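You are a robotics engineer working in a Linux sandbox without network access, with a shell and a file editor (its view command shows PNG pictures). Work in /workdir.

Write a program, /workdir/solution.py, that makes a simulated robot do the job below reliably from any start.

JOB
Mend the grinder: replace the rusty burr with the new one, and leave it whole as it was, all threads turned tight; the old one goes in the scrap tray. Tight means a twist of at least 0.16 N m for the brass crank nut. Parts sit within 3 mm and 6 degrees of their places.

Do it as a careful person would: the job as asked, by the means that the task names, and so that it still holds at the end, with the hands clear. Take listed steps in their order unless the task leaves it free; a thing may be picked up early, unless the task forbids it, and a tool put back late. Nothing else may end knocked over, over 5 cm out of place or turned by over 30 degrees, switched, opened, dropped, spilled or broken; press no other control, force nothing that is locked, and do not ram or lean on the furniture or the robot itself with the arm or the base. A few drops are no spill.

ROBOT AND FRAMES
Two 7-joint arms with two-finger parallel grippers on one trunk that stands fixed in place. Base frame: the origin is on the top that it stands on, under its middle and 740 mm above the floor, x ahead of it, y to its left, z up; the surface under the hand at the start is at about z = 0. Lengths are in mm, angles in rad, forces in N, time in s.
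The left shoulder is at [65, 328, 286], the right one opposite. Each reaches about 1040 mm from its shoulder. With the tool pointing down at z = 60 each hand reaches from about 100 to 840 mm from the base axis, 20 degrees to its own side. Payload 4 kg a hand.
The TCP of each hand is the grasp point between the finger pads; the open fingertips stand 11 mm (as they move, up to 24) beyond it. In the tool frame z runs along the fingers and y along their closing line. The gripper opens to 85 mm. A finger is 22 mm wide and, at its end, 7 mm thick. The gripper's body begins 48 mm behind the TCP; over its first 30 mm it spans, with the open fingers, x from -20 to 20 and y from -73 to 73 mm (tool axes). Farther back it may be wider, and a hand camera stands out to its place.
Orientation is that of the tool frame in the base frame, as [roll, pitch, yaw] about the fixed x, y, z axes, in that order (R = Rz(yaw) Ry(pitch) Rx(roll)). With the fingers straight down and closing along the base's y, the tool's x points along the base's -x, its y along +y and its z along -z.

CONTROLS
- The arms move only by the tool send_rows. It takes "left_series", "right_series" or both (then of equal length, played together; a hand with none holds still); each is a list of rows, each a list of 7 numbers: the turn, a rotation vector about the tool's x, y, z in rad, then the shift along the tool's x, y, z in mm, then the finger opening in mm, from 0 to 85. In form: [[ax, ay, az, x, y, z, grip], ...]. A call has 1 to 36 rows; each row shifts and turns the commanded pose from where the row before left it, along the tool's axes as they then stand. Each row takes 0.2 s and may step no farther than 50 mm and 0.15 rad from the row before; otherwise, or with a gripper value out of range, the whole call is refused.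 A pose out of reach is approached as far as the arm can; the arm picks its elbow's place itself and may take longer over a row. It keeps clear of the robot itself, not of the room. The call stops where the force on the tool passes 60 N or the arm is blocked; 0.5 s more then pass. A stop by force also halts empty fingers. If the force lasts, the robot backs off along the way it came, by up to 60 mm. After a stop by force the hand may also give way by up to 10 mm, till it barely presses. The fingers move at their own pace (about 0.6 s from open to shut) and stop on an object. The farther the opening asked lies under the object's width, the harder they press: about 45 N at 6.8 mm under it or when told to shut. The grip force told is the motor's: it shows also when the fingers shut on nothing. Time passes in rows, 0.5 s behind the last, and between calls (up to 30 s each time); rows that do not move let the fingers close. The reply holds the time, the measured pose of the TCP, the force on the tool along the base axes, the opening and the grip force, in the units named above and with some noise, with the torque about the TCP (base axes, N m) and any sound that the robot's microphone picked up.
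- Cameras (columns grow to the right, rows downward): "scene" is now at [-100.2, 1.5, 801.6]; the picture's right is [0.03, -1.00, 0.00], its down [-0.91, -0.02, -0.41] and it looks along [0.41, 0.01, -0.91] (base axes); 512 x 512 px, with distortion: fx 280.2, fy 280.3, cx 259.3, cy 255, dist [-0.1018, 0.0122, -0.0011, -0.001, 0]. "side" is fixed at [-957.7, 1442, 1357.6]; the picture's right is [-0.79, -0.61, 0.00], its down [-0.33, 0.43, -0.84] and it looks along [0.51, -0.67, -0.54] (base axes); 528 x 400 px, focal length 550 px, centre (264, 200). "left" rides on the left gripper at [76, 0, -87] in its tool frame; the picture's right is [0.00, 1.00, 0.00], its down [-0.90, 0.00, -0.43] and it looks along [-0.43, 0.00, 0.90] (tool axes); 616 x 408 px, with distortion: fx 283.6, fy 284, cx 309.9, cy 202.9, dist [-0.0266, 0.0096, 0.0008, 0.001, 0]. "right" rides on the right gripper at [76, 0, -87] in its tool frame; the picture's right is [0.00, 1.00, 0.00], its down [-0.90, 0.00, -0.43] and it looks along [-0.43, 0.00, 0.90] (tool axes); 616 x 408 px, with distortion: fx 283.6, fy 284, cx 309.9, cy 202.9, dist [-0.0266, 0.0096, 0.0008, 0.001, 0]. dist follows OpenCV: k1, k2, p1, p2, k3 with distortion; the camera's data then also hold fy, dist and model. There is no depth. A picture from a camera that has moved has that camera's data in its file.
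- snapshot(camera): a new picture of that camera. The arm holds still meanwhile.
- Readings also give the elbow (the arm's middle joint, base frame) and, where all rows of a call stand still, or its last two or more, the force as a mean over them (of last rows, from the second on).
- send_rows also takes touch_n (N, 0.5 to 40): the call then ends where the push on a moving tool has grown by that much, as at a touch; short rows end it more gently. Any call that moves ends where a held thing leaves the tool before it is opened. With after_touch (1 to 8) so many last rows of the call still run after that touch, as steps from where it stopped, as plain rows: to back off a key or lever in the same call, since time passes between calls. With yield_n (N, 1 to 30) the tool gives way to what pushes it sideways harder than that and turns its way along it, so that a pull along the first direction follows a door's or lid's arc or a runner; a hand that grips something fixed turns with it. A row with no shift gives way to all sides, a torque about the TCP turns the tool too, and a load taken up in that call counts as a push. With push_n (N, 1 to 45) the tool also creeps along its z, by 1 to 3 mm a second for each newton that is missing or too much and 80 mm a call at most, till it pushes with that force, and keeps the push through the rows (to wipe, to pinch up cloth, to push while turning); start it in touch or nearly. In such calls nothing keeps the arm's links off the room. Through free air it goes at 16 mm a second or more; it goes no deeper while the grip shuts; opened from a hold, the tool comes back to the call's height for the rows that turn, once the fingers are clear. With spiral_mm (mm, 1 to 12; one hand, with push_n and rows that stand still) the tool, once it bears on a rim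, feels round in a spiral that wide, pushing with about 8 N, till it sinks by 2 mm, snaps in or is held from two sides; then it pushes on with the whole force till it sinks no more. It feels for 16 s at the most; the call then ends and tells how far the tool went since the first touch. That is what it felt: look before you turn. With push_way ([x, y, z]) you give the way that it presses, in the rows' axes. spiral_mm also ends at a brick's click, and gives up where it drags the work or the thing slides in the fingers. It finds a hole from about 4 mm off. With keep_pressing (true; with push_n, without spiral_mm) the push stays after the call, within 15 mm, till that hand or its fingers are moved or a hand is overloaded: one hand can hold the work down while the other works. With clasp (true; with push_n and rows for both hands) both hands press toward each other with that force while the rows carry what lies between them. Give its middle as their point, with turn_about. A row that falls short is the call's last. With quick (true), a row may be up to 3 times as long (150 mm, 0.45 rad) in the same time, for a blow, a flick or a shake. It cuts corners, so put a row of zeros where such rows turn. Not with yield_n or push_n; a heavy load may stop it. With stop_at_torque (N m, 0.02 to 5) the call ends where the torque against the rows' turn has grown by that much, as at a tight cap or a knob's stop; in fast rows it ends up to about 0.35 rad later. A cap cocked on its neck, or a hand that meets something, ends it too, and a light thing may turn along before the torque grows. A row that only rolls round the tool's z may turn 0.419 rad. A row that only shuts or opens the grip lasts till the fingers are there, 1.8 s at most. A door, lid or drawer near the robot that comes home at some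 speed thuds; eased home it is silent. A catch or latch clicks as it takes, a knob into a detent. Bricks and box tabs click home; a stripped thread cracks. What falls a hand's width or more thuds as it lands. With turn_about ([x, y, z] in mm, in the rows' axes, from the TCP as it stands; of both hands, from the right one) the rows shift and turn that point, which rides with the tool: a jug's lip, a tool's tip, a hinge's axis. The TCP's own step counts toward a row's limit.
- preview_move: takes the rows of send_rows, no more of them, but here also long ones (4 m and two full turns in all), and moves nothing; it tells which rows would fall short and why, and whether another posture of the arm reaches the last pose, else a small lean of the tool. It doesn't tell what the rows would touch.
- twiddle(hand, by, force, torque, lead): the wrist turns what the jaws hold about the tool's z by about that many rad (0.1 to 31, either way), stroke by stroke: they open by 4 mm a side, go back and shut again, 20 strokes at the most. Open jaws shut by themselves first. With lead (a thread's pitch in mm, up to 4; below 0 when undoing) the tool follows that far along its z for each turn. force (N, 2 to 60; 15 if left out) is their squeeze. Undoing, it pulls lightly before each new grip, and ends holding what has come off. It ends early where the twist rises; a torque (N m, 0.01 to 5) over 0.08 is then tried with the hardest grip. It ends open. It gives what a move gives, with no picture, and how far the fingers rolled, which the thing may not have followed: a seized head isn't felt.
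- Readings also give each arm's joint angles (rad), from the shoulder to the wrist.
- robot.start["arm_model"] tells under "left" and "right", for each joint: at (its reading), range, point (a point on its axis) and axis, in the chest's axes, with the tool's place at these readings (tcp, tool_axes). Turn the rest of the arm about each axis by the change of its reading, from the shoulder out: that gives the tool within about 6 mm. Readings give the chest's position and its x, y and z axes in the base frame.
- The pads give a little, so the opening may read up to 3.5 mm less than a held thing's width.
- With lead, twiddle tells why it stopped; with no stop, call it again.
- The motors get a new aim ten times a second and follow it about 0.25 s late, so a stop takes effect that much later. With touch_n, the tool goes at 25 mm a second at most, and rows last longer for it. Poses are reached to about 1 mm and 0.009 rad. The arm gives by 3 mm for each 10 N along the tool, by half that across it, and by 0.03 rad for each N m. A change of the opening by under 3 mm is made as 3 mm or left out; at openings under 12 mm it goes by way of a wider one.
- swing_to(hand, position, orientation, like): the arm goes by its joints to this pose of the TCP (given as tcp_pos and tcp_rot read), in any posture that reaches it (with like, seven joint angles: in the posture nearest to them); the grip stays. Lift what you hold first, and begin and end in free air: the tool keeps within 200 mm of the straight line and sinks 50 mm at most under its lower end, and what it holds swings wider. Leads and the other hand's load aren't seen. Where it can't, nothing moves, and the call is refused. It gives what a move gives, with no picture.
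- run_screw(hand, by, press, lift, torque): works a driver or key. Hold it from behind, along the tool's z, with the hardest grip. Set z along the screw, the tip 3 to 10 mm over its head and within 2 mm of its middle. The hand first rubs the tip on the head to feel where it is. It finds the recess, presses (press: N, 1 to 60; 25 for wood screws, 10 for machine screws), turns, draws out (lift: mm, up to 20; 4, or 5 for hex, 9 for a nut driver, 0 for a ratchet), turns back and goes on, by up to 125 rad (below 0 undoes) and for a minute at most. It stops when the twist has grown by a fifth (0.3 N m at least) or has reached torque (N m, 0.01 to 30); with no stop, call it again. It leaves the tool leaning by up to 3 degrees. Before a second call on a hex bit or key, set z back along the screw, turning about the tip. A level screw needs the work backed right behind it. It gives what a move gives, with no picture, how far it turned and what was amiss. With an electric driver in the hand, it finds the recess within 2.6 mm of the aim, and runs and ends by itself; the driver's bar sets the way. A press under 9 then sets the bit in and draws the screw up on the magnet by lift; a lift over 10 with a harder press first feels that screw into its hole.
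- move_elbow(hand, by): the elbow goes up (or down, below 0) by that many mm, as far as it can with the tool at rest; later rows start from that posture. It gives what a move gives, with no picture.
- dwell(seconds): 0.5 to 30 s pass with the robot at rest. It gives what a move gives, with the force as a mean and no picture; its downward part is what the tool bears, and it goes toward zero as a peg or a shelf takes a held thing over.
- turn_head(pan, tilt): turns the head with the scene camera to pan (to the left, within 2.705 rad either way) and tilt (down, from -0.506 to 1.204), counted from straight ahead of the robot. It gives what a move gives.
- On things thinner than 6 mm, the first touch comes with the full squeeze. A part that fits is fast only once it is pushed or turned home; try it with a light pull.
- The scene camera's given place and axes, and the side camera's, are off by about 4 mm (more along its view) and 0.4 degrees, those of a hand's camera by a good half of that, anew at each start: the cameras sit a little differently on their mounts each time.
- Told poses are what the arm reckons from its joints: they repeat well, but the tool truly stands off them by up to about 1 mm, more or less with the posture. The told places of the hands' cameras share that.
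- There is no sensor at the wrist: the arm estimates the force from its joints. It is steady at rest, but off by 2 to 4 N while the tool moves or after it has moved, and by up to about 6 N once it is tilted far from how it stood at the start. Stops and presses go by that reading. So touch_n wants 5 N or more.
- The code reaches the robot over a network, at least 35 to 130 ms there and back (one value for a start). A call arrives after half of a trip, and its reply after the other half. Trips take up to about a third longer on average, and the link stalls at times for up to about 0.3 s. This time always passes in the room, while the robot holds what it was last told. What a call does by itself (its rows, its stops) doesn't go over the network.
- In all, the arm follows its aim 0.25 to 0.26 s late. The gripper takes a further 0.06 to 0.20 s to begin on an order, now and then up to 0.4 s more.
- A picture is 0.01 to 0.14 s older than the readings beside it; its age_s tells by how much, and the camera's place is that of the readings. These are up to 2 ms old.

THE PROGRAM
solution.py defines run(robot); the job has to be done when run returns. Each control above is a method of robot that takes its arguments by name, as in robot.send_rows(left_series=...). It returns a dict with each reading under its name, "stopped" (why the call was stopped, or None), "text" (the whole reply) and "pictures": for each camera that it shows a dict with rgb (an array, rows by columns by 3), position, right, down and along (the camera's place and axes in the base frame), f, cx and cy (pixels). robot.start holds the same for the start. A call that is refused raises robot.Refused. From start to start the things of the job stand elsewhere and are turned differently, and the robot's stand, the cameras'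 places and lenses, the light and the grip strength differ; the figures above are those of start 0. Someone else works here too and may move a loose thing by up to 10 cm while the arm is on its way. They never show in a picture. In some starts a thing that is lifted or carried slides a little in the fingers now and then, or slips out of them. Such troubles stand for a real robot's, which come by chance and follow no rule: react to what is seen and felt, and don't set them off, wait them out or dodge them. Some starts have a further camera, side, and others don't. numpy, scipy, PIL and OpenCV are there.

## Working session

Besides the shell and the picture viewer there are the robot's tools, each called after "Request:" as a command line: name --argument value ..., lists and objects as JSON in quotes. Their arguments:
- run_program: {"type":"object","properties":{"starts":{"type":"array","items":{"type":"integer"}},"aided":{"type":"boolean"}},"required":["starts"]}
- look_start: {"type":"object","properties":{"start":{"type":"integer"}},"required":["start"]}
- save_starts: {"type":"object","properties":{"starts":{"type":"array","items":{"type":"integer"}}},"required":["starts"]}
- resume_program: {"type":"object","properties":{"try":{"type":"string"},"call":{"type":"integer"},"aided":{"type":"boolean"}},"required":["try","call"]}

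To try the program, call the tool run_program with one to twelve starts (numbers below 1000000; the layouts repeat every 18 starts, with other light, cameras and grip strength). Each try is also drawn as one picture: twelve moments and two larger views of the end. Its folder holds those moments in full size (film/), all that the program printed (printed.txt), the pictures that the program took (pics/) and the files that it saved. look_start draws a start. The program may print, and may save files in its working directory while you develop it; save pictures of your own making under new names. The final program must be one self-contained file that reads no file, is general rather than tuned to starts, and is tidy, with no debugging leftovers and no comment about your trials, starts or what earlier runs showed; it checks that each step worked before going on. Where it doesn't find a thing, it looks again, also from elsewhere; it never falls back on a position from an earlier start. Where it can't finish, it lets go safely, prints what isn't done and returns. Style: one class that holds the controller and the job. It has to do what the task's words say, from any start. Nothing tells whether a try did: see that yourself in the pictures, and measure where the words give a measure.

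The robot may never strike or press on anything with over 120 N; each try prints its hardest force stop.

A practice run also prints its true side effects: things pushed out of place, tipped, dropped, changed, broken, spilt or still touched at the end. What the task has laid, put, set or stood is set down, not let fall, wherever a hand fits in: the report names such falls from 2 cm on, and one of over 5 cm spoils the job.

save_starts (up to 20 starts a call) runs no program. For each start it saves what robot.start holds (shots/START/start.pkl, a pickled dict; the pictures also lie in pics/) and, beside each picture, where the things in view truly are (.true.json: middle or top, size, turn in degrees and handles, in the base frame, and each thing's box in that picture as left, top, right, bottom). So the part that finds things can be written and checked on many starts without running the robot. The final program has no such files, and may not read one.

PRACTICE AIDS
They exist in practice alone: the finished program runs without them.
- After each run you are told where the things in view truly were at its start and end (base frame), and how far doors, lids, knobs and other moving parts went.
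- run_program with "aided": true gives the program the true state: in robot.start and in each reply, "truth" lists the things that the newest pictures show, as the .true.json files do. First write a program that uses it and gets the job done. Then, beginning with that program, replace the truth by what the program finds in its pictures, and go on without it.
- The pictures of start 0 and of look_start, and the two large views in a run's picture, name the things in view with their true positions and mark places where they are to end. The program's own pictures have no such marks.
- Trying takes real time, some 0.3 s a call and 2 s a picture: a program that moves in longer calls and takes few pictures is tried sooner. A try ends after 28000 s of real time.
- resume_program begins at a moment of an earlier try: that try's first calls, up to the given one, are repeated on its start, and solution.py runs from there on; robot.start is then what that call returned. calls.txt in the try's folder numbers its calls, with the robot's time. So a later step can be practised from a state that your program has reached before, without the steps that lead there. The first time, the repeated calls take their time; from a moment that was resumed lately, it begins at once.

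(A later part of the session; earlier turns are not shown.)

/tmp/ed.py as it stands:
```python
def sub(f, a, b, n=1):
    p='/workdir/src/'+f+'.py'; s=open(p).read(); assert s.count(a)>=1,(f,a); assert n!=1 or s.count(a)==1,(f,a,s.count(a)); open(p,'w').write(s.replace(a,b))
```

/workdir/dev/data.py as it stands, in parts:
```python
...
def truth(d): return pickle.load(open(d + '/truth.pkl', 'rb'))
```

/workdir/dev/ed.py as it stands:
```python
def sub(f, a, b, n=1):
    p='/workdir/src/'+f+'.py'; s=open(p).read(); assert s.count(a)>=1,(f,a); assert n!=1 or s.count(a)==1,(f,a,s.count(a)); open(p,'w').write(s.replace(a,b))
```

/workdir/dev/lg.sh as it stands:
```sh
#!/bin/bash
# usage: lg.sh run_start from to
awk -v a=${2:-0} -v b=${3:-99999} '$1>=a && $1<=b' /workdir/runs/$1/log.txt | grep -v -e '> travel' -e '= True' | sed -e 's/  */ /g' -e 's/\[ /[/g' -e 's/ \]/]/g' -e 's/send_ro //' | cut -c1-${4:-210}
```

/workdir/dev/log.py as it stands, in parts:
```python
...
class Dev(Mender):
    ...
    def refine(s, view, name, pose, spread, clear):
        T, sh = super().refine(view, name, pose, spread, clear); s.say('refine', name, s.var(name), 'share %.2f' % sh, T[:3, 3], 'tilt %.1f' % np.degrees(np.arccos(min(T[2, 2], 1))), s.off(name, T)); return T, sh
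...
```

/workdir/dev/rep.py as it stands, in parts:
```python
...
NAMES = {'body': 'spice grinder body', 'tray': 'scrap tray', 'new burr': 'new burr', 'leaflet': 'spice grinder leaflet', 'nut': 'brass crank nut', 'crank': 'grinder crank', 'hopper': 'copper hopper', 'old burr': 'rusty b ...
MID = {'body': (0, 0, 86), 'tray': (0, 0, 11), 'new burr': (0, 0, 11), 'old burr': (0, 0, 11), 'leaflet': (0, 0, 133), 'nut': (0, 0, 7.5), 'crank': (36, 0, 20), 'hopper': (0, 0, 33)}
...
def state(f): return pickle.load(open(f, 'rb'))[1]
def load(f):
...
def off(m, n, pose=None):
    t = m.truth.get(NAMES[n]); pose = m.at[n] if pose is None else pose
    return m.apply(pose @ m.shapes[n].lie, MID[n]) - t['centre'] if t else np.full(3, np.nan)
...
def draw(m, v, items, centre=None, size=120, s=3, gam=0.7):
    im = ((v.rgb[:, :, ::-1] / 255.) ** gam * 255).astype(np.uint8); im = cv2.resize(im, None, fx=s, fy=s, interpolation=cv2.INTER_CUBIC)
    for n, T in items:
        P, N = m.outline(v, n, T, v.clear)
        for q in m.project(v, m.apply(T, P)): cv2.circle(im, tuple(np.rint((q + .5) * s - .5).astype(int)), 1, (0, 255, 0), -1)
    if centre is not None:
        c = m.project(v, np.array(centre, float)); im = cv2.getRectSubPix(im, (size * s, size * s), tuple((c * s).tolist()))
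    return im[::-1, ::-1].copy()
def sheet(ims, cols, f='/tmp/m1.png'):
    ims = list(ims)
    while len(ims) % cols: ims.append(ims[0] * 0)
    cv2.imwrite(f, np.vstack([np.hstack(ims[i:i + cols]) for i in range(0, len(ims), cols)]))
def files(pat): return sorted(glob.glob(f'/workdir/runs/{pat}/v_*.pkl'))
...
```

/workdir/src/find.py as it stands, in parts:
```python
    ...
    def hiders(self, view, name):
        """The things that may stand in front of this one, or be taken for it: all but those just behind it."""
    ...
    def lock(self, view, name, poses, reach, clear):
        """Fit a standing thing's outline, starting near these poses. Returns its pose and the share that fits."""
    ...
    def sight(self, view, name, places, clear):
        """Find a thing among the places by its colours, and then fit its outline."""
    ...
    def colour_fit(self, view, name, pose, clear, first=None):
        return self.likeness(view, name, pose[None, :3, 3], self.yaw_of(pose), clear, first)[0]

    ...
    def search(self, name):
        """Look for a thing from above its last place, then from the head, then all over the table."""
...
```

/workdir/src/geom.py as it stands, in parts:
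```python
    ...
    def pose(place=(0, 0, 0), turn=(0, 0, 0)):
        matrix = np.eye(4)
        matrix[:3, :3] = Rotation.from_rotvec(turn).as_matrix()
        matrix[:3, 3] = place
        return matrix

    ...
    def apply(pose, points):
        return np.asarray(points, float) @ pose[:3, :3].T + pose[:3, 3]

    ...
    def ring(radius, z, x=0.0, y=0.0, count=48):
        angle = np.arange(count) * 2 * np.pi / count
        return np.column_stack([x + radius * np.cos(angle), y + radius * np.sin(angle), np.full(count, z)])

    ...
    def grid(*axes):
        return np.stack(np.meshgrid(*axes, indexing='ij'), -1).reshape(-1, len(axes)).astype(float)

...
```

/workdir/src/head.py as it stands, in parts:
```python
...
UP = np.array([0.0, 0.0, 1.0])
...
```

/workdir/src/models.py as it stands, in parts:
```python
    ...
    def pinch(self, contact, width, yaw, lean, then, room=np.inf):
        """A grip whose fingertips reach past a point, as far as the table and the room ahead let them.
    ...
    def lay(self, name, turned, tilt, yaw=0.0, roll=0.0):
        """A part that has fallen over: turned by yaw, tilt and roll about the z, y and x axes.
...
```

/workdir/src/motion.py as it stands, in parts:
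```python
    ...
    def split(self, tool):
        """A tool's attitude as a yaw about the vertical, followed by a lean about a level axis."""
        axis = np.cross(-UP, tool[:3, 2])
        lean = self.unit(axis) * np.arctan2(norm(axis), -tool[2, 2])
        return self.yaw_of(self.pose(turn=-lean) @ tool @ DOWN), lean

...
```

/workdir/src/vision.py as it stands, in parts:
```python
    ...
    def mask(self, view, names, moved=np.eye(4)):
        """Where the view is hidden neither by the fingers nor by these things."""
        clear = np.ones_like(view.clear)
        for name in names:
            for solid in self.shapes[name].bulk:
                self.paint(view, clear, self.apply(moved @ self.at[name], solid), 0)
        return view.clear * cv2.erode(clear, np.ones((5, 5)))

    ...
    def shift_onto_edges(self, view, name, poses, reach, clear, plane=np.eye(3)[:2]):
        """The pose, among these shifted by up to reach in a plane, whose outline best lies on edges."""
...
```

```bash
cd /workdir && dev/lg.sh 043_start82 0 9999 150 | grep -e IDENT -e GRIP -e '!!' -e 'fit_hold' -e 'refine crank' -e PIC | head -70; sed -n 1,60p dev/rep.py
```

```text
 689.1 #2 PIC 1
 689.1 refine crank 0 share 0.03 [477.8 -18.2 -0.] tilt 0.0 est-true [123.8 -62.3 11.] tilt 159
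 689.1 refine crank 0 share 0.59 [427. 31.4 -0.] tilt 0.0 est-true [1.7 -5.4 11.] tilt 159
 689.1 refine crank 2 share 0.35 [422.6 28.8 0.] tilt 0.0 est-true [-3.5 -3.6 3.] tilt 159
 689.1 refine crank 3 share 0.32 [423.6 28.1 0.] tilt 0.0 est-true [-2.6 -4.8 5.3] tilt 159
 689.1 refine crank 4 share 0.41 [427.3 35.2 0.] tilt 0.0 est-true [4.5 10.2 3.] tilt 159
 689.1 refine crank 5 share 0.55 [427.8 36.2 -0.] tilt 0.0 est-true [4.8 10.8 5.2] tilt 159
 689.1 IDENT crank 0.59 variant 0 est-true [1.7 -5.4 11.] tilt 159
 694.7 #4 PIC 2
 694.7 refine crank 0 share 0.68 [428.2 30.8 -0.] tilt 0.0 est-true [2.9 -6.1 11.] tilt 159
 694.7 refine crank 0 share 0.68 [428.2 30.9 0.] tilt 0.0 est-true [2.9 -6.1 11.] tilt 159
 694.7 refine crank 1 share 0.59 [425.5 31.9 0.] tilt 0.0 est-true [-1.6 -4.6 1.] tilt 159
 694.7 refine crank 2 share 0.34 [428.1 40.3 0.] tilt 0.0 est-true [0.5 1.9 3.] tilt 159
 694.7 refine crank 3 share 0.29 [423.9 28.1 -0.] tilt 0.0 est-true [-1.7 -2.8 5.2] tilt 159
 694.7 refine crank 4 share 0.22 [427.6 35. 0.] tilt 0.0 est-true [4.7 10. 3.] tilt 159
 694.7 refine crank 5 share 0.59 [427.6 34.7 0.] tilt 0.0 est-true [4.6 9.3 5.3] tilt 159
 694.7 IDENT crank 0.68 variant 0 est-true [2.9 -6.1 11.] tilt 159
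 710.8 #8 PIC 3
 710.8 refine crank 0 share 0.54 [428.2 31.1 -0.2] tilt 0.0 est-true [3.2 -4.2 10.8] tilt 159
 710.8 refine crank 0 share 0.52 [426.9 31.1 -0.1] tilt 0.0 est-true [2. -4. 10.9] tilt 159
 710.8 refine crank 2 share 0.24 [424.9 27.8 0.] tilt 0.0 est-true [-1. -4. 3.] tilt 159
 710.8 refine crank 3 share 0.25 [417.4 31.1 0.] tilt 0.0 est-true [-9.2 -2.9 5.3] tilt 159
 710.8 refine crank 4 share 0.25 [411.5 36.6 -0.] tilt 0.0 est-true [-12.3 9.8 3.] tilt 159
 710.8 refine crank 5 share 0.35 [420.9 36.6 0.] tilt 0.0 est-true [-1.6 12.2 5.3] tilt 159
 710.8 IDENT crank 0.54 variant 0 est-true [3.2 -4.2 10.8] tilt 159
 716.4 #12 PIC 4
 716.4 refine crank 0 share 0.54 [425.4 31.6 -0.5] tilt 0.0 est-true [0.5 -3.6 10.5] tilt 159
 716.4 refine crank 0 share 0.42 [425.6 31.6 -0.1] tilt 0.0 est-true [1.2 -1.7 10.9] tilt 159
 716.4 refine crank 1 share 0.46 [426.2 31.8 0.1] tilt 0.0 est-true [-1. -4.6 1.1] tilt 159
 716.4 refine crank 2 share 0.18 [418.7 31.9 -0.1] tilt 0.0 est-true [-7.7 -1.4 2.9] tilt 159
 716.4 refine crank 3 share 0.16 [422.9 36.7 0.] tilt 0.0 est-true [-4.2 0.6 5.3] tilt 159
 716.4 refine crank 4 share 0.22 [416.5 53.5 -0.] tilt 0.0 est-true [-6.1 29. 3.] tilt 159
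 716.4 refine crank 5 share 0.29 [420.2 36.4 0.] tilt 0.0 est-true [-2.2 12.1 5.3] tilt 159
 716.4 IDENT crank 0.54 variant 0 est-true [0.5 -3.6 10.5] tilt 159
 719.6 #14 PIC 5
 719.6 refine crank 0 share 0.61 [426.8 30.9 -0.6] tilt 0.0 est-true [1.9 -4.1 10.4] tilt 159
 719.6 refine crank 0 share 0.62 [426.7 31.1 -0.2] tilt 0.0 est-true [1.9 -4. 10.8] tilt 159
 719.6 refine crank 1 share 0.48 [426.1 31.5 0.] tilt 0.0 est-true [-1. -5. 1.] tilt 159
 719.6 refine crank 2 share 0.22 [424.8 27.1 -0.] tilt 0.0 est-true [-1.7 -6.6 3.] tilt 159
 719.6 refine crank 3 share 0.21 [419.2 31.6 0.1] tilt 0.0 est-true [-7.4 -2.2 5.3] tilt 159
 719.6 refine crank 4 share 0.24 [428. 35.8 0.1] tilt 0.0 est-true [3.2 6.9 3.1] tilt 159
 719.6 refine crank 5 share 0.35 [421.8 36.6 -0.] tilt 0.0 est-true [-0.7 12.1 5.2] tilt 159
 719.6 IDENT crank 0.62 variant 0 est-true [1.9 -4. 10.8] tilt 159
 725.4 #18 PIC 6
 725.4 refine crank 0 share 0.57 [425.8 31.4 -0.3] tilt 0.0 est-true [0.9 -3.7 10.7] tilt 159
 725.4 refine crank 0 share 0.55 [425.8 31.4 -0.2] tilt 0.0 est-true [0.9 -3.7 10.8] tilt 159
 725.4 refine crank 1 share 0.45 [426. 31.7 0.1] tilt 0.0 est-true [-1.1 -4.8 1.] tilt 159
 725.4 refine crank 2 share 0.14 [427.2 33.5 0.] tilt 0.0 est-true [0.4 -1.5 3.] tilt 159
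 725.4 refine crank 3 share 0.24 [427.4 30.7 0.1] tilt 0.0 est-true [-0.1 -19.2 5.3] tilt 159
 725.4 refine crank 4 share 0.26 [422.6 52.6 0.] tilt 0.0 est-true [-0. 27.9 3.] tilt 159
 725.4 refine crank 5 share 0.29 [409.4 38.8 0.] tilt 0.0 est-true [-13. 14.6 5.3] tilt 159
 725.4 IDENT crank 0.57 variant 0 est-true [0.9 -3.7 10.7] tilt 159
 731.5 #22 PIC 7
 731.5 fit_hold share 0.38 [23.2 0.6 25.1] tilt 0.6 est-true [-0.2 -3.4 10.9] tilt 157
 731.5 fit_hold share 0.35 [22.8 0.5 25.8] tilt 0.9 est-true [-0.5 -3.3 10.4] tilt 157
 731.5 !! RAISED Setback the crank does not sit in the fingers as it should
 746.6 #26 PIC 8
 747.7 #28 PIC 9
 747.7 fit_hold share 0.39 [25.3 0.7 25.1] tilt 0.4 est-true [-2.5 4.7 11.1] tilt 158
 747.7 fit_hold share 0.43 [25. 0.7 25.4] tilt 0.1 est-true [-2.3 4.6 11.] tilt 158
 756.1 !! SLID crank [-13.8 -3.6 16.] -> [-13.2 -1.1 15.9] true [731.0, -194.0, 168.0] -12.0 163
 768.2 #45 PIC 10
 768.2 fit_hold share 0.46 [23.6 0.1 25.1] tilt 0.4 est-true [-0.4 1. 11.8] tilt 164
 768.2 fit_hold share 0.40 [22.7 0.4 27.] tilt 0.5 est-true [0.8 1.1 9.4] tilt 164
 789.8 #64 PIC 11
 789.8 fit_hold share 0.45 [23.7 0.1 25.] tilt 0.5 est-true [-0.5 0.9 11.4] tilt 164
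 789.8 fit_hold share 0.39 [23.1 0.2 26.5] tilt 0.4 est-true [0.3 0.9 9.5] tilt 164
 808.6 #80 PIC 12
 808.6 fit_hold share 0.47 [23.5 0.1 25.] tilt 0.4 est-true [-0.1 0.7 11.5] tilt 164
 808.6 fit_hold share 0.38 [22.9 0.3 26.8] tilt 0.7 est-true [0.7 0.7 9.2] tilt 164
import sys, pickle, glob; sys.path.insert(0, '/workdir')
import numpy as np, cv2
src = ''.join(open(f'/workdir/src/{n}.py').read() for n in ('head', 'geom', 'models', 'vision', 'motion', 'find', 'job'))
exec(src)
np.set_printoptions(precision=1, suppress=True, linewidth=200)
NAMES = {'body': 'spice grinder body', 'tray': 'scrap tray', 'new burr': 'new burr', 'leaflet': 'spice grinder leaflet', 'nut': 'brass crank nut', 'crank': 'grinder crank', 'hopper': 'copper hopper', 'old burr': 'rusty burr'}
MID = {'body': (0, 0, 86), 'tray': (0, 0, 11), 'new burr': (0, 0, 11), 'old burr': (0, 0, 11), 'leaflet': (0, 0, 133), 'nut': (0, 0, 7.5), 'crank': (36, 0, 20), 'hopper': (0, 0, 33)}
class R: pass
_starts = {}
def state(f): return pickle.load(open(f, 'rb'))[1]
def load(f):
    p, st = pickle.load(open(f, 'rb')); p['rgb'] = cv2.imdecode(p['rgb'], 1)
    lay = int(f.split('start')[1].split('/')[0]) % 18
    if lay not in _starts: _starts[lay] = pickle.load(open(f'/workdir/shots/{lay}/start.pkl', 'rb'))
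    r = R(); r.start = _starts[lay]; m = Mender(r)
    for k, v in st.items():
        if k not in ('tool', 'width'): setattr(m, k, v)
    for k, v in st.get('variants', {}).items(): m.shapes[k] = m.lies[k][v]
    if isinstance(m.fitted, list): m.fitted = {n: np.linalg.inv(m.at['body']) @ m.at[n] if n in m.at else m.pose(m.SEAT[n] * UP) for n in m.fitted}
    if isinstance(m.fallen, set): m.fallen = next(iter(m.fallen), None)
    hand = p['rgb'].shape[1] != 512
    v = m.develop(p, st['tool'], st['width']) if hand else m.develop(p); v.rgb = p['rgb']; m.aim = st['tool']
    return m, v
def off(m, n, pose=None):
    t = m.truth.get(NAMES[n]); pose = m.at[n] if pose is None else pose
    return m.apply(pose @ m.shapes[n].lie, MID[n]) - t['centre'] if t else np.full(3, np.nan)
def tilt(T): return np.degrees(np.arccos(min(T[2, 2], 1)))
def draw(m, v, items, centre=None, size=120, s=3, gam=0.7):
    im = ((v.rgb[:, :, ::-1] / 255.) ** gam * 255).astype(np.uint8); im = cv2.resize(im, None, fx=s, fy=s, interpolation=cv2.INTER_CUBIC)
    for n, T in items:
        P, N = m.outline(v, n, T, v.clear)
        for q in m.project(v, m.apply(T, P)): cv2.circle(im, tuple(np.rint((q + .5) * s - .5).astype(int)), 1, (0, 255, 0), -1)
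    if centre is not None:
        c = m.project(v, np.array(centre, float)); im = cv2.getRectSubPix(im, (size * s, size * s), tuple((c * s).tolist()))
    return im[::-1, ::-1].copy()
def sheet(ims, cols, f='/tmp/m1.png'):
    ims = list(ims)
    while len(ims) % cols: ims.append(ims[0] * 0)
    cv2.imwrite(f, np.vstack([np.hstack(ims[i:i + cols]) for i in range(0, len(ims), cols)]))
def files(pat): return sorted(glob.glob(f'/workdir/runs/{pat}/v_*.pkl'))
def var(m, n): return [x is m.shapes[n] for x in m.lies[n]].index(True)
```

```bash
cd /workdir && cat > /tmp/a.py <<'EOF'
exec(open('/workdir/dev/rep.py').read())
ims=[]
for f in files('043_start82')[:7]+files('039_start72')[19:24]:
    m,v=load(f); t=m.truth['grinder crank']; print(f,t)
    ims.append(draw(m,v,[],t['centre'],size=200,s=2))
sheet(ims,4)
EOF
python3 /tmp/a.py | cut -c1-260
```

```text
/workdir/runs/043_start82/v_001.pkl {'name': 'grinder crank', 'centre': [390.0, 44.0, 9.0], 'size': [96.0, 24.0, 40.0], 'yaw': 165.0, 'tilt': 159, 'foot_top_z': [-28.0, 45.0]}
/workdir/runs/043_start82/v_002.pkl {'name': 'grinder crank', 'centre': [390.0, 44.0, 9.0], 'size': [96.0, 24.0, 40.0], 'yaw': 165.0, 'tilt': 159, 'foot_top_z': [-28.0, 45.0]}
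/workdir/runs/043_start82/v_003.pkl {'name': 'grinder crank', 'centre': [390.0, 44.0, 9.0], 'size': [96.0, 24.0, 40.0], 'yaw': 165.0, 'tilt': 159, 'foot_top_z': [-28.0, 45.0]}
/workdir/runs/043_start82/v_004.pkl {'name': 'grinder crank', 'centre': [390.0, 44.0, 9.0], 'size': [96.0, 24.0, 40.0], 'yaw': 165.0, 'tilt': 159, 'foot_top_z': [-28.0, 45.0]}
/workdir/runs/043_start82/v_005.pkl {'name': 'grinder crank', 'centre': [390.0, 44.0, 9.0], 'size': [96.0, 24.0, 40.0], 'yaw': 165.0, 'tilt': 159, 'foot_top_z': [-28.0, 45.0]}
/workdir/runs/043_start82/v_006.pkl {'name': 'grinder crank', 'centre': [390.0, 44.0, 9.0], 'size': [96.0, 24.0, 40.0], 'yaw': 165.0, 'tilt': 159, 'foot_top_z': [-28.0, 45.0]}
/workdir/runs/043_start82/v_007.pkl {'name': 'grinder crank', 'centre': [390.0, 43.0, 54.0], 'size': [96.0, 24.0, 40.0], 'yaw': 166.0, 'tilt': 157, 'foot_top_z': [17.0, 91.0]}
/workdir/runs/039_start72/v_020.pkl {'name': 'grinder crank', 'centre': [319.0, 93.0, 20.0], 'size': [96.0, 24.0, 40.0], 'yaw': -40.0, 'tilt': 0, 'foot_top_z': [0.0, 40.0]}
/workdir/runs/039_start72/v_021.pkl {'name': 'grinder crank', 'centre': [319.0, 93.0, 20.0], 'size': [96.0, 24.0, 40.0], 'yaw': -40.0, 'tilt': 0, 'foot_top_z': [0.0, 40.0]}
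/workdir/runs/039_start72/v_022.pkl {'name': 'grinder crank', 'centre': [319.0, 93.0, 20.0], 'size': [96.0, 24.0, 40.0], 'yaw': -40.0, 'tilt': 0, 'foot_top_z': [0.0, 40.0]}
/workdir/runs/039_start72/v_023.pkl {'name': 'grinder crank', 'centre': [319.0, 93.0, 20.0], 'size': [96.0, 24.0, 40.0], 'yaw': -40.0, 'tilt': 0, 'foot_top_z': [0.0, 40.0]}
/workdir/runs/039_start72/v_024.pkl {'name': 'grinder crank', 'centre': [711.0, 352.0, 9.0], 'size': [96.0, 24.0, 40.0], 'yaw': -124.0, 'tilt': 159, 'foot_top_z': [-28.0, 45.0]}
```

View /tmp/m1.png

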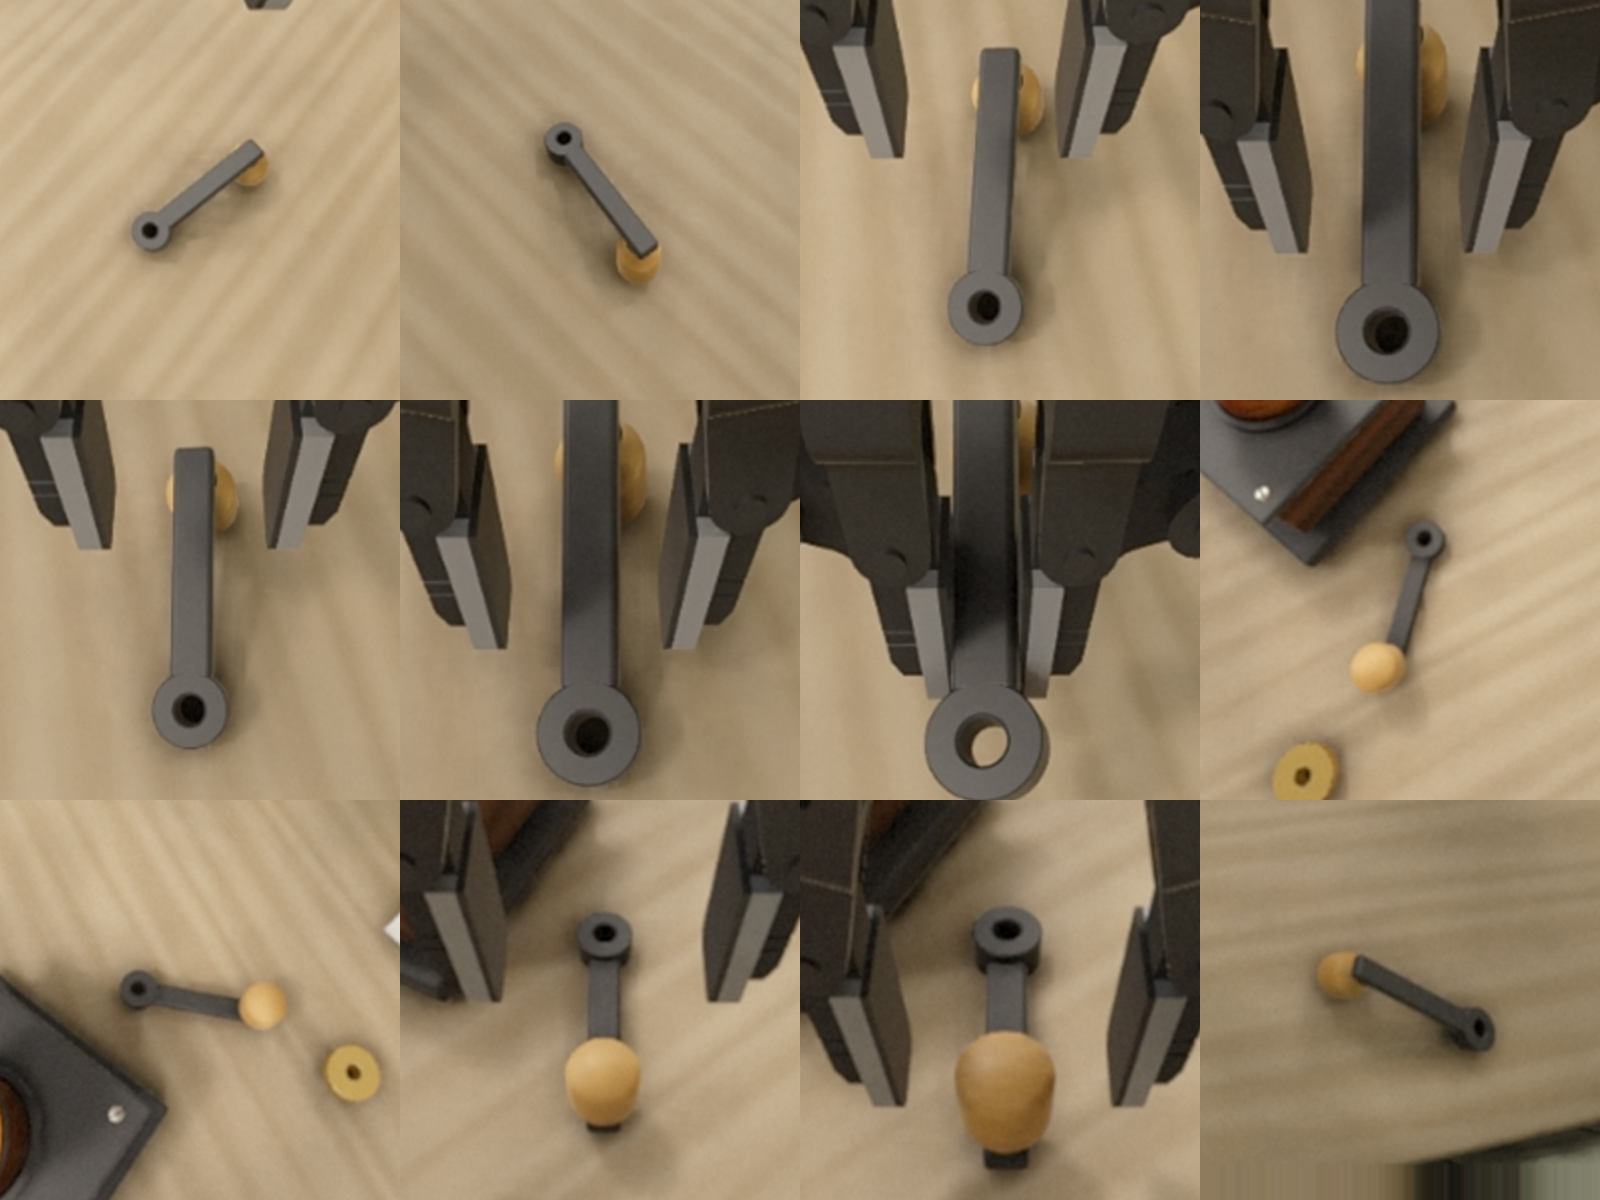

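```bash
cd /workdir && cat > /tmp/e3.py <<'EOF'
import sys; sys.path.insert(0,'/workdir/dev')
from ed import sub
sub('models', '''                [ring(4.6, 12.7), ring(4.6, 0.5)[::-1]],
''', '''                [ring(4.6, 12.7), ring(4.6, 0.5)[::-1], grid([10, 78], [-6.5, 6.5], [0.5])[[0, 1, 3, 2]]],
''')
EOF
python3 /tmp/e3.py; cat > /tmp/a.py <<'EOF'
exec(open('/workdir/dev/rep.py').read())
ims=[]
fs=files('043_start82')[:6]+files('039_start72')[23:29]+files('039_start72')[60:64]
for f in fs:
    m,v=load(f); t=m.truth['grinder crank']
    best=(0,)
    for roll in (-0.2,0,0.2):
        sh=m.lay('crank',m.lies['crank'][0],2.82,roll=roll); m.shapes['crank']=sh
        T=m.pose(turn=np.radians(t['yaw']+180)*UP); T[:3,3]=t['centre']-m.apply(T@sh.lie,MID['crank']); T[2,3]=0
        T=m.shift_onto_edges(v,'crank',[T@m.pose(turn=a*UP) for a in np.arange(-4,5)*0.04],8,v.clear)
        for _ in range(2): T,s=m.refine(v,'crank',T,[3,3,1,0.1,0.05,0.05],v.clear)
        if s>best[0]: best=(s,T,sh,roll)
    s,T,sh,roll=best; m.shapes['crank']=sh
    A=T@sh.lie
    print(f[-20:],t['tilt'],'share %.2f'%s,roll,'pitch %.1f'%np.degrees(np.arcsin(A[2,0])),'roll %.1f'%np.degrees(np.arcsin(A[2,1])),'z %.1f'%m.apply(T,np.vstack(sh.solids))[:,2].min(), off(m,'crank',T))
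    ims.append(draw(m,v,[('crank',T)],t['centre'],size=200,s=2))
sheet(ims,4)
EOF
python3 /tmp/a.py | cut -c1-260
```

```text
43_start82/v_001.pkl 159 share 0.78 -0.2 pitch 19.8 roll -6.9 z 0.9 [-1.2 -3.6  1.4]
43_start82/v_002.pkl 159 share 0.74 -0.2 pitch 19.9 roll -5.7 z 0.8 [-1.3 -3.4  1.3]
43_start82/v_003.pkl 159 share 0.71 -0.2 pitch 15.9 roll -1.4 z -3.5 [ 0.  -2.7 -2. ]
43_start82/v_004.pkl 159 share 0.67 -0.2 pitch 17.8 roll -4.5 z -1.5 [-0.8 -3.7 -1.2]
43_start82/v_005.pkl 159 share 0.74 -0.2 pitch 14.8 roll -3.1 z -4.8 [ 0.1 -3.7 -2.7]
43_start82/v_006.pkl 159 share 0.69 -0.2 pitch 17.4 roll -2.8 z -2.1 [-0.6 -3.3 -1.6]
39_start72/v_024.pkl 159 share 0.76 -0.2 pitch 19.0 roll -4.0 z 0.8 [1.6 1.3 0.5]
39_start72/v_025.pkl 159 share 0.76 -0.2 pitch 15.3 roll -13.6 z -3.7 [ 4.   0.8 -1.8]
39_start72/v_026.pkl 159 share 0.74 -0.2 pitch 18.4 roll -5.6 z -0.6 [ 1.6  1.3 -0.6]
39_start72/v_027.pkl 159 share 0.81 -0.2 pitch 17.8 roll -11.5 z -0.3 [ 3.5  1.2 -0. ]
39_start72/v_028.pkl 159 share 0.73 -0.2 pitch 16.2 roll -12.5 z -2.5 [ 3.9  1.1 -1.2]
39_start72/v_029.pkl 159 share 0.74 -0.2 pitch 18.3 roll -5.2 z -0.7 [ 1.7  1.7 -0.6]
39_start72/v_061.pkl 159 share 0.81 -0.2 pitch 19.1 roll 0.8 z 1.1 [2.  3.6 0.7]
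39_start72/v_062.pkl 159 share 0.86 -0.2 pitch 17.2 roll -6.4 z -1.4 [ 3.   5.4 -0.7]
39_start72/v_063.pkl 159 share 0.78 -0.2 pitch 15.8 roll -4.8 z -3.3 [ 2.5  5.  -1.7]
39_start72/v_064.pkl 159 share 0.69 -0.2 pitch 18.5 roll -7.5 z 0.5 [3.7 5.4 0.5]
```

```bash
cd /workdir && cat > /tmp/a.py <<'EOF'
exec(open('/workdir/dev/rep.py').read())
ims=[]
fs=files('043_start82')[:6]+files('039_start72')[23:29]+files('039_start72')[60:64]
for f in fs:
    m,v=load(f); t=m.truth['grinder crank']
    out=[]
    for pitch,roll in ((0.36,0),(0.33,0.15),(0.33,-0.15),(0.3,0.22),(0.3,-0.22),(0.26,0.27),(0.26,-0.27)):
        sh=m.lay('crank',m.lies['crank'][0],np.pi-pitch,roll=roll); m.shapes['crank']=sh
        T=m.pose(turn=np.radians(t['yaw']+180)*UP); T[:3,3]=t['centre']-m.apply(T@sh.lie,MID['crank']); T[2,3]=0
        T,s=m.lock(v,'crank',[T@m.pose(turn=a*UP) for a in np.arange(-4,5)*0.04],8,v.clear)
        out.append((s,T,sh,roll,norm(off(m,'crank',T)[:2]),off(m,'crank',T)[2]))
    print(f[-20:],' | '.join('%.2f %.1f %.1f'%(o[0],o[4],o[5]) for o in out))
    s,T,sh,*_=max(out,key=lambda o:o[0]); m.shapes['crank']=sh
    ims.append(draw(m,v,[('crank',T)],t['centre'],size=200,s=2))
sheet(ims[:12],4)
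EOF
python3 /tmp/a.py | cut -c1-260
```

```text
43_start82/v_001.pkl 0.74 1.3 0.9 | 0.20 10.7 47.5 | 0.30 9.4 48.3 | 0.13 9.5 67.5 | 0.13 12.2 63.7 | 0.10 8.8 56.8 | 0.09 7.8 54.3
43_start82/v_002.pkl 0.72 1.5 0.9 | 0.30 9.7 47.5 | 0.34 10.0 48.3 | 0.17 13.4 67.5 | 0.25 7.6 63.7 | 0.22 2.5 56.8 | 0.16 7.7 54.3
43_start82/v_003.pkl 0.71 2.1 0.7 | 0.11 10.9 47.5 | 0.15 8.8 48.3 | 0.07 8.4 67.5 | 0.06 1.0 63.7 | 0.07 4.8 56.8 | 0.05 10.8 54.3
43_start82/v_004.pkl 0.63 2.1 0.6 | 0.05 2.9 47.5 | 0.15 9.4 48.3 | 0.05 10.9 67.5 | 0.07 4.9 63.7 | 0.11 4.9 56.9 | 0.05 7.8 54.3
43_start82/v_005.pkl 0.74 2.4 0.7 | 0.09 12.3 47.5 | 0.15 10.0 48.4 | 0.07 7.2 67.5 | 0.06 1.0 63.7 | 0.07 9.1 56.8 | 0.05 7.9 54.3
43_start82/v_006.pkl 0.64 2.3 0.5 | 0.06 3.9 47.5 | 0.14 7.8 48.4 | 0.09 3.8 67.5 | 0.08 5.4 63.7 | 0.13 8.7 56.9 | 0.04 6.1 54.3
39_start72/v_024.pkl 0.70 2.2 0.9 | 0.15 7.7 47.5 | 0.14 3.8 48.3 | 0.13 4.9 67.5 | 0.14 5.0 63.7 | 0.06 10.3 56.8 | 0.14 10.8 54.3
39_start72/v_025.pkl 0.73 2.6 0.9 | 0.38 11.5 47.5 | 0.22 6.9 48.3 | 0.14 11.4 67.5 | 0.06 6.8 63.7 | 0.10 13.1 56.8 | 0.10 13.1 54.3
39_start72/v_026.pkl 0.68 2.1 0.6 | 0.07 4.7 47.6 | 0.11 3.7 48.3 | 0.10 12.2 67.5 | 0.04 12.4 63.6 | 0.04 10.6 56.9 | 0.04 10.6 54.3
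39_start72/v_027.pkl 0.85 2.9 0.9 | 0.34 5.0 47.5 | 0.25 9.1 48.3 | 0.16 10.5 67.5 | 0.06 11.0 63.7 | 0.14 11.2 56.8 | 0.15 9.7 54.3
39_start72/v_028.pkl 0.74 2.6 0.9 | 0.34 9.8 47.5 | 0.24 7.2 48.3 | 0.11 11.1 67.5 | 0.05 8.3 63.7 | 0.03 8.5 56.8 | 0.08 8.4 54.3
39_start72/v_029.pkl 0.70 2.3 0.7 | 0.10 7.1 47.5 | 0.12 3.6 48.3 | 0.10 12.0 67.5 | 0.04 10.4 63.7 | 0.04 9.4 56.8 | 0.05 6.0 54.3
39_start72/v_061.pkl 0.81 4.3 0.9 | 0.33 7.2 47.5 | 0.31 12.2 48.3 | 0.14 10.6 67.5 | 0.08 9.9 63.7 | 0.13 4.9 56.8 | 0.18 8.6 54.3
39_start72/v_062.pkl 0.83 4.1 0.8 | 0.13 8.7 47.5 | 0.23 10.2 48.3 | 0.14 6.0 67.5 | 0.09 15.3 63.7 | 0.13 13.5 56.8 | 0.10 9.1 54.3
39_start72/v_063.pkl 0.74 3.9 0.8 | 0.07 15.3 47.5 | 0.10 4.9 48.3 | 0.07 9.5 67.5 | 0.08 12.8 63.7 | 0.08 10.6 56.8 | 0.06 6.2 54.3
39_start72/v_064.pkl 0.81 4.3 0.9 | 0.35 7.0 47.5 | 0.29 12.7 48.3 | 0.16 11.7 67.5 | 0.07 6.9 63.7 | 0.14 16.1 56.8 | 0.15 8.1 54.3
```

View /tmp/m1.png

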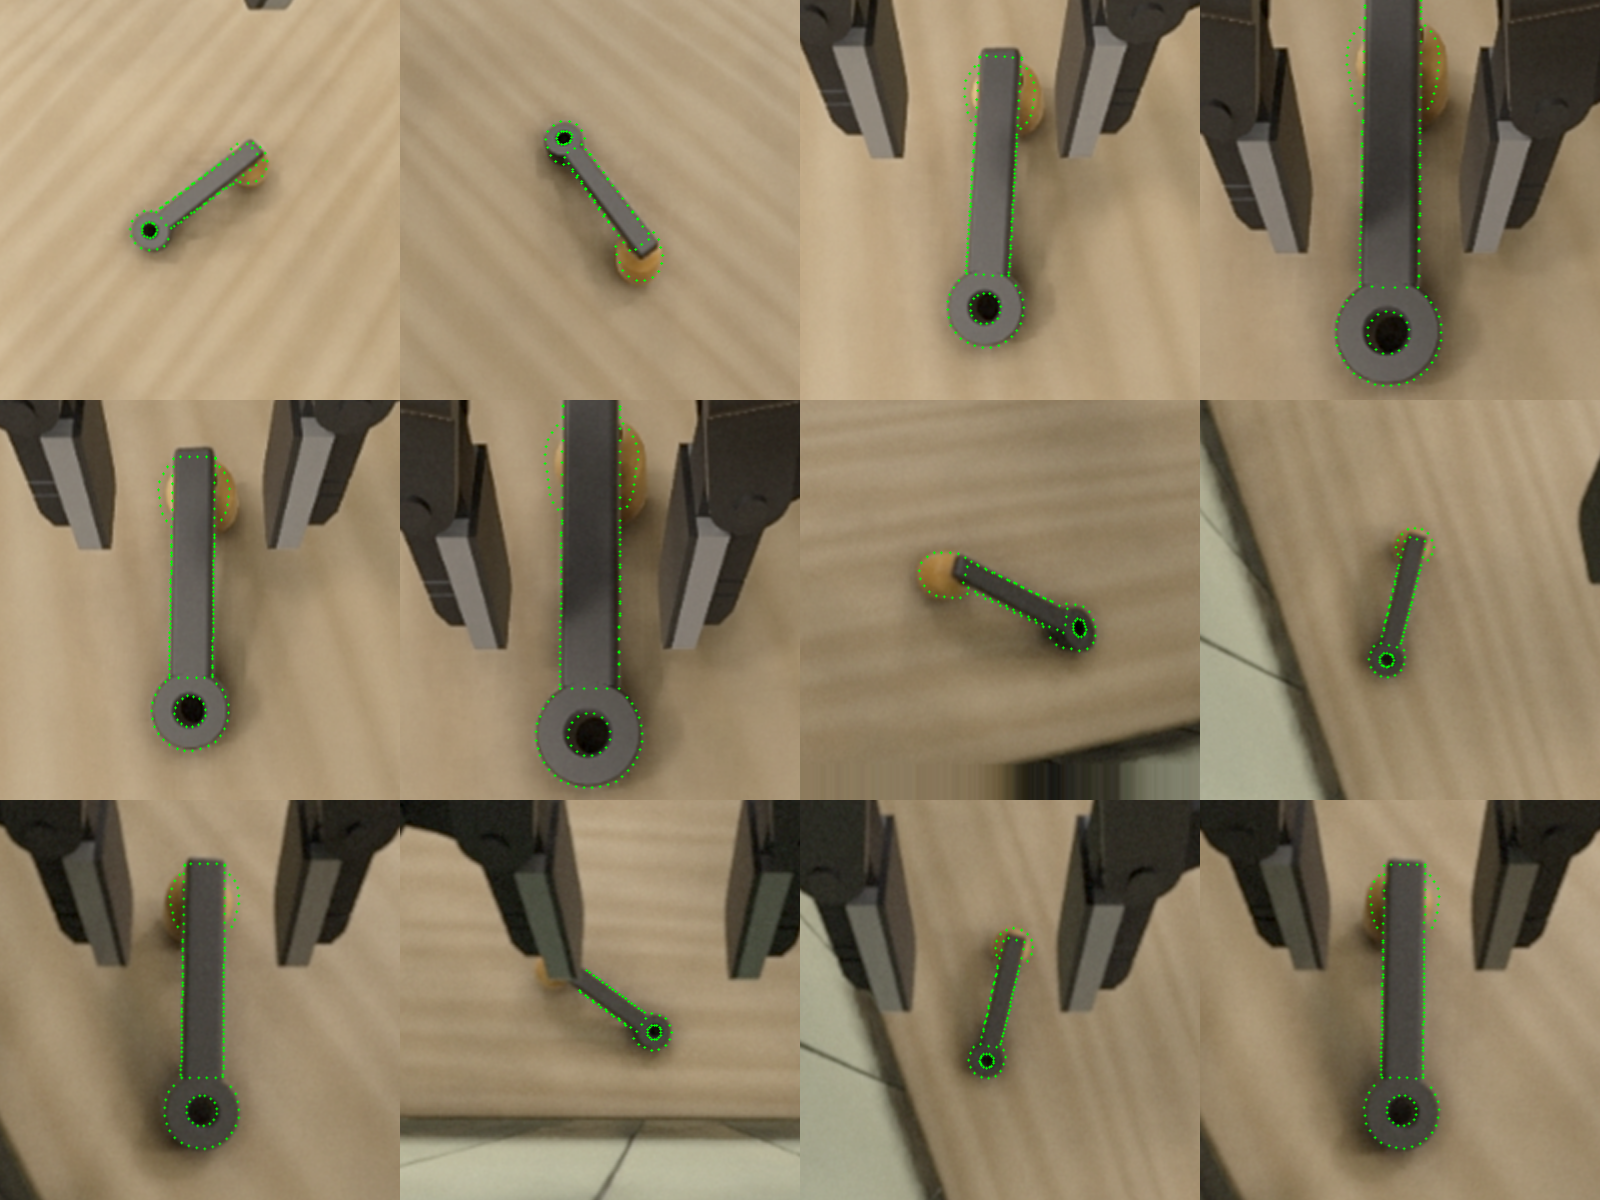

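```bash
cd /workdir && cat dev/evl.py; cat > /tmp/e4.py <<'EOF'
import sys; sys.path.insert(0,'/workdir/dev')
from ed import sub
sub('models', '''            arm = self.apply(on_back.lie, (36, 0, 3.6))
            on_back.grips = [self.pinch(arm, 13.0, yaw, 0.0, aslant) for yaw in (0.0, np.pi)]
''', '''            on_back.probes[1] = ('dark', self.apply(on_back.lie, self.grid([66, 70, 74], [-3, 3], [0.5])))
            on_back.grips = [self.pinch(self.apply(on_back.lie, (36, 0, 3.6)), 13.0, yaw, 0.0, aslant) for yaw in (0.0, np.pi)]
''')
EOF
python3 /tmp/e4.py
cat > dev/evi.py <<'EOF'
# offline: all lies' share and colour for pictures of fallen parts
exec(open('/workdir/dev/rep.py').read())
import re
from multiprocessing import Pool
def todo(run):
    out=[]
    for d in sorted(glob.glob(f'/workdir/runs/{run}_*')):
        L=open(d+'/log.txt').read().split('\n'); pic=None; n=0
        for l in L:
            mm=re.search(r'PIC (\d+)',l)
            if mm: pic=int(mm.group(1))
            mm=re.search(r'IDENT (.*?) (\d\.\d\d) variant',l)
            if mm and float(mm.group(2))>0.45: out.append((d+'/v_%03d.pkl'%pic,mm.group(1)))
    return out
def one(a):
    f,name=a
    st=state(f); t=st['truth'].get(NAMES[name])
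    if not t or t['centre'][2]>60 or t['centre'][2]<0: return None
    st.pop('variants',None)
    try: m,v=load(f)
    except IndexError: return None
    if name not in m.at: return None
    places=m.places(4); places=places[norm(places[:,:2]-t['centre'][:2],axis=1)<110]
    m.at[name]=m.pose([*t['centre'][:2],0]); m.fallen=name
    clear=m.mask(v,m.hiders(v,name)); res=[]
    for sh in m.lies[name]:
        m.shapes[name]=sh
        T,s=m.sight(v,name,places,clear)
        res.append((round(np.degrees(np.arccos(np.clip(sh.lie[2,2],-1,1)))),s,m.colour_fit(v,name,T,clear) if s else 0,norm(off(m,name,T)[:2])))
    return f,name,t['tilt'],res
if __name__=='__main__':
    jobs=[j for r in sys.argv[1].split() for j in todo(r) if j[1] in sys.argv[2].split(',')]
    jobs=jobs[::int(sys.argv[3])]
    print(len(jobs))
    with Pool(2) as p: R_=[r for r in p.map(one,jobs) if r]
    pickle.dump(R_,open('/tmp/evi.pkl','wb'))
EOF
time OMP_NUM_THREADS=1 python3 dev/evi.py "036 038 039 043" "crank,nut,hopper,new burr,old burr" 3
```

```text
exec(open('/workdir/dev/rep.py').read())
import re, os
from multiprocessing import Pool
def jobs(run, names):
    out=[]
    for d in sorted(glob.glob('/workdir/runs/'+run+'_*')):
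        if not os.path.exists(d+'/log.txt'): continue
        pic=None; seen=0
        for l in open(d+'/log.txt'):
            a=re.search(r'PIC (\d+)',l)
            if a: pic=int(a.group(1))
            a=re.search(r'> locate ([a-z ]+?)( inf| \d+)?$',l.rstrip())
            if a and a.group(1) in names and pic<60: out.append((d+'/v_%03d.pkl'%pic,a.group(1),float(a.group(2) or 140)))
    return out
def one(job):
    f,n,reach=job; m,v=load(f)
    if n == m.fallen or NAMES[n] not in m.truth: return None
    if MOVE is not None:
        rng=np.random.default_rng(abs(hash(f))%1000); a=rng.uniform(0,6.3); d=rng.uniform(*MOVE)
        m.record(n,m.pose([d*np.cos(a),d*np.sin(a),0])@m.at[n])
    shares=[]; orig=m.refine
    def ref(*a):
        r=orig(*a); shares.append(round(float(r[1]),2)); return r
    m.refine=ref
    ok=m.locate(v,n,reach)
    return f[-21:-4],n,ok,float(norm(off(m,n)[:2])),shares,m.held,round(float(v.tool[2,3]))
MOVE=(float(sys.argv[3]),float(sys.argv[4])) if len(sys.argv)>3 else None
if __name__=='__main__':
    J=sum([jobs(r,sys.argv[2].split(',')) for r in sys.argv[1].split(',')],[])
    with Pool(2) as p: R=[r for r in p.map(one,J) if r]
    for n in sys.argv[2].split(','):
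        rr=[r for r in R if r[1]==n]; good=[r for r in rr if r[2] and r[3]<4.5]
        print(n,len(rr),'good',len(good),'missed',sum(not r[2] for r in rr),'wrong',sum(r[2] and r[3]>=4.5 for r in rr),'share pct',np.percentile([max(r[4]) for r in good],[0,5,25,50]).round(2).tolist())
        for r in [r for r in rr if r not in good][:14]: print('   ',r[0],r[2],'%.1f'%r[3],*r[4:])
239
real	1m46.776s
user	3m9.478s
sys	0m3.549s
```

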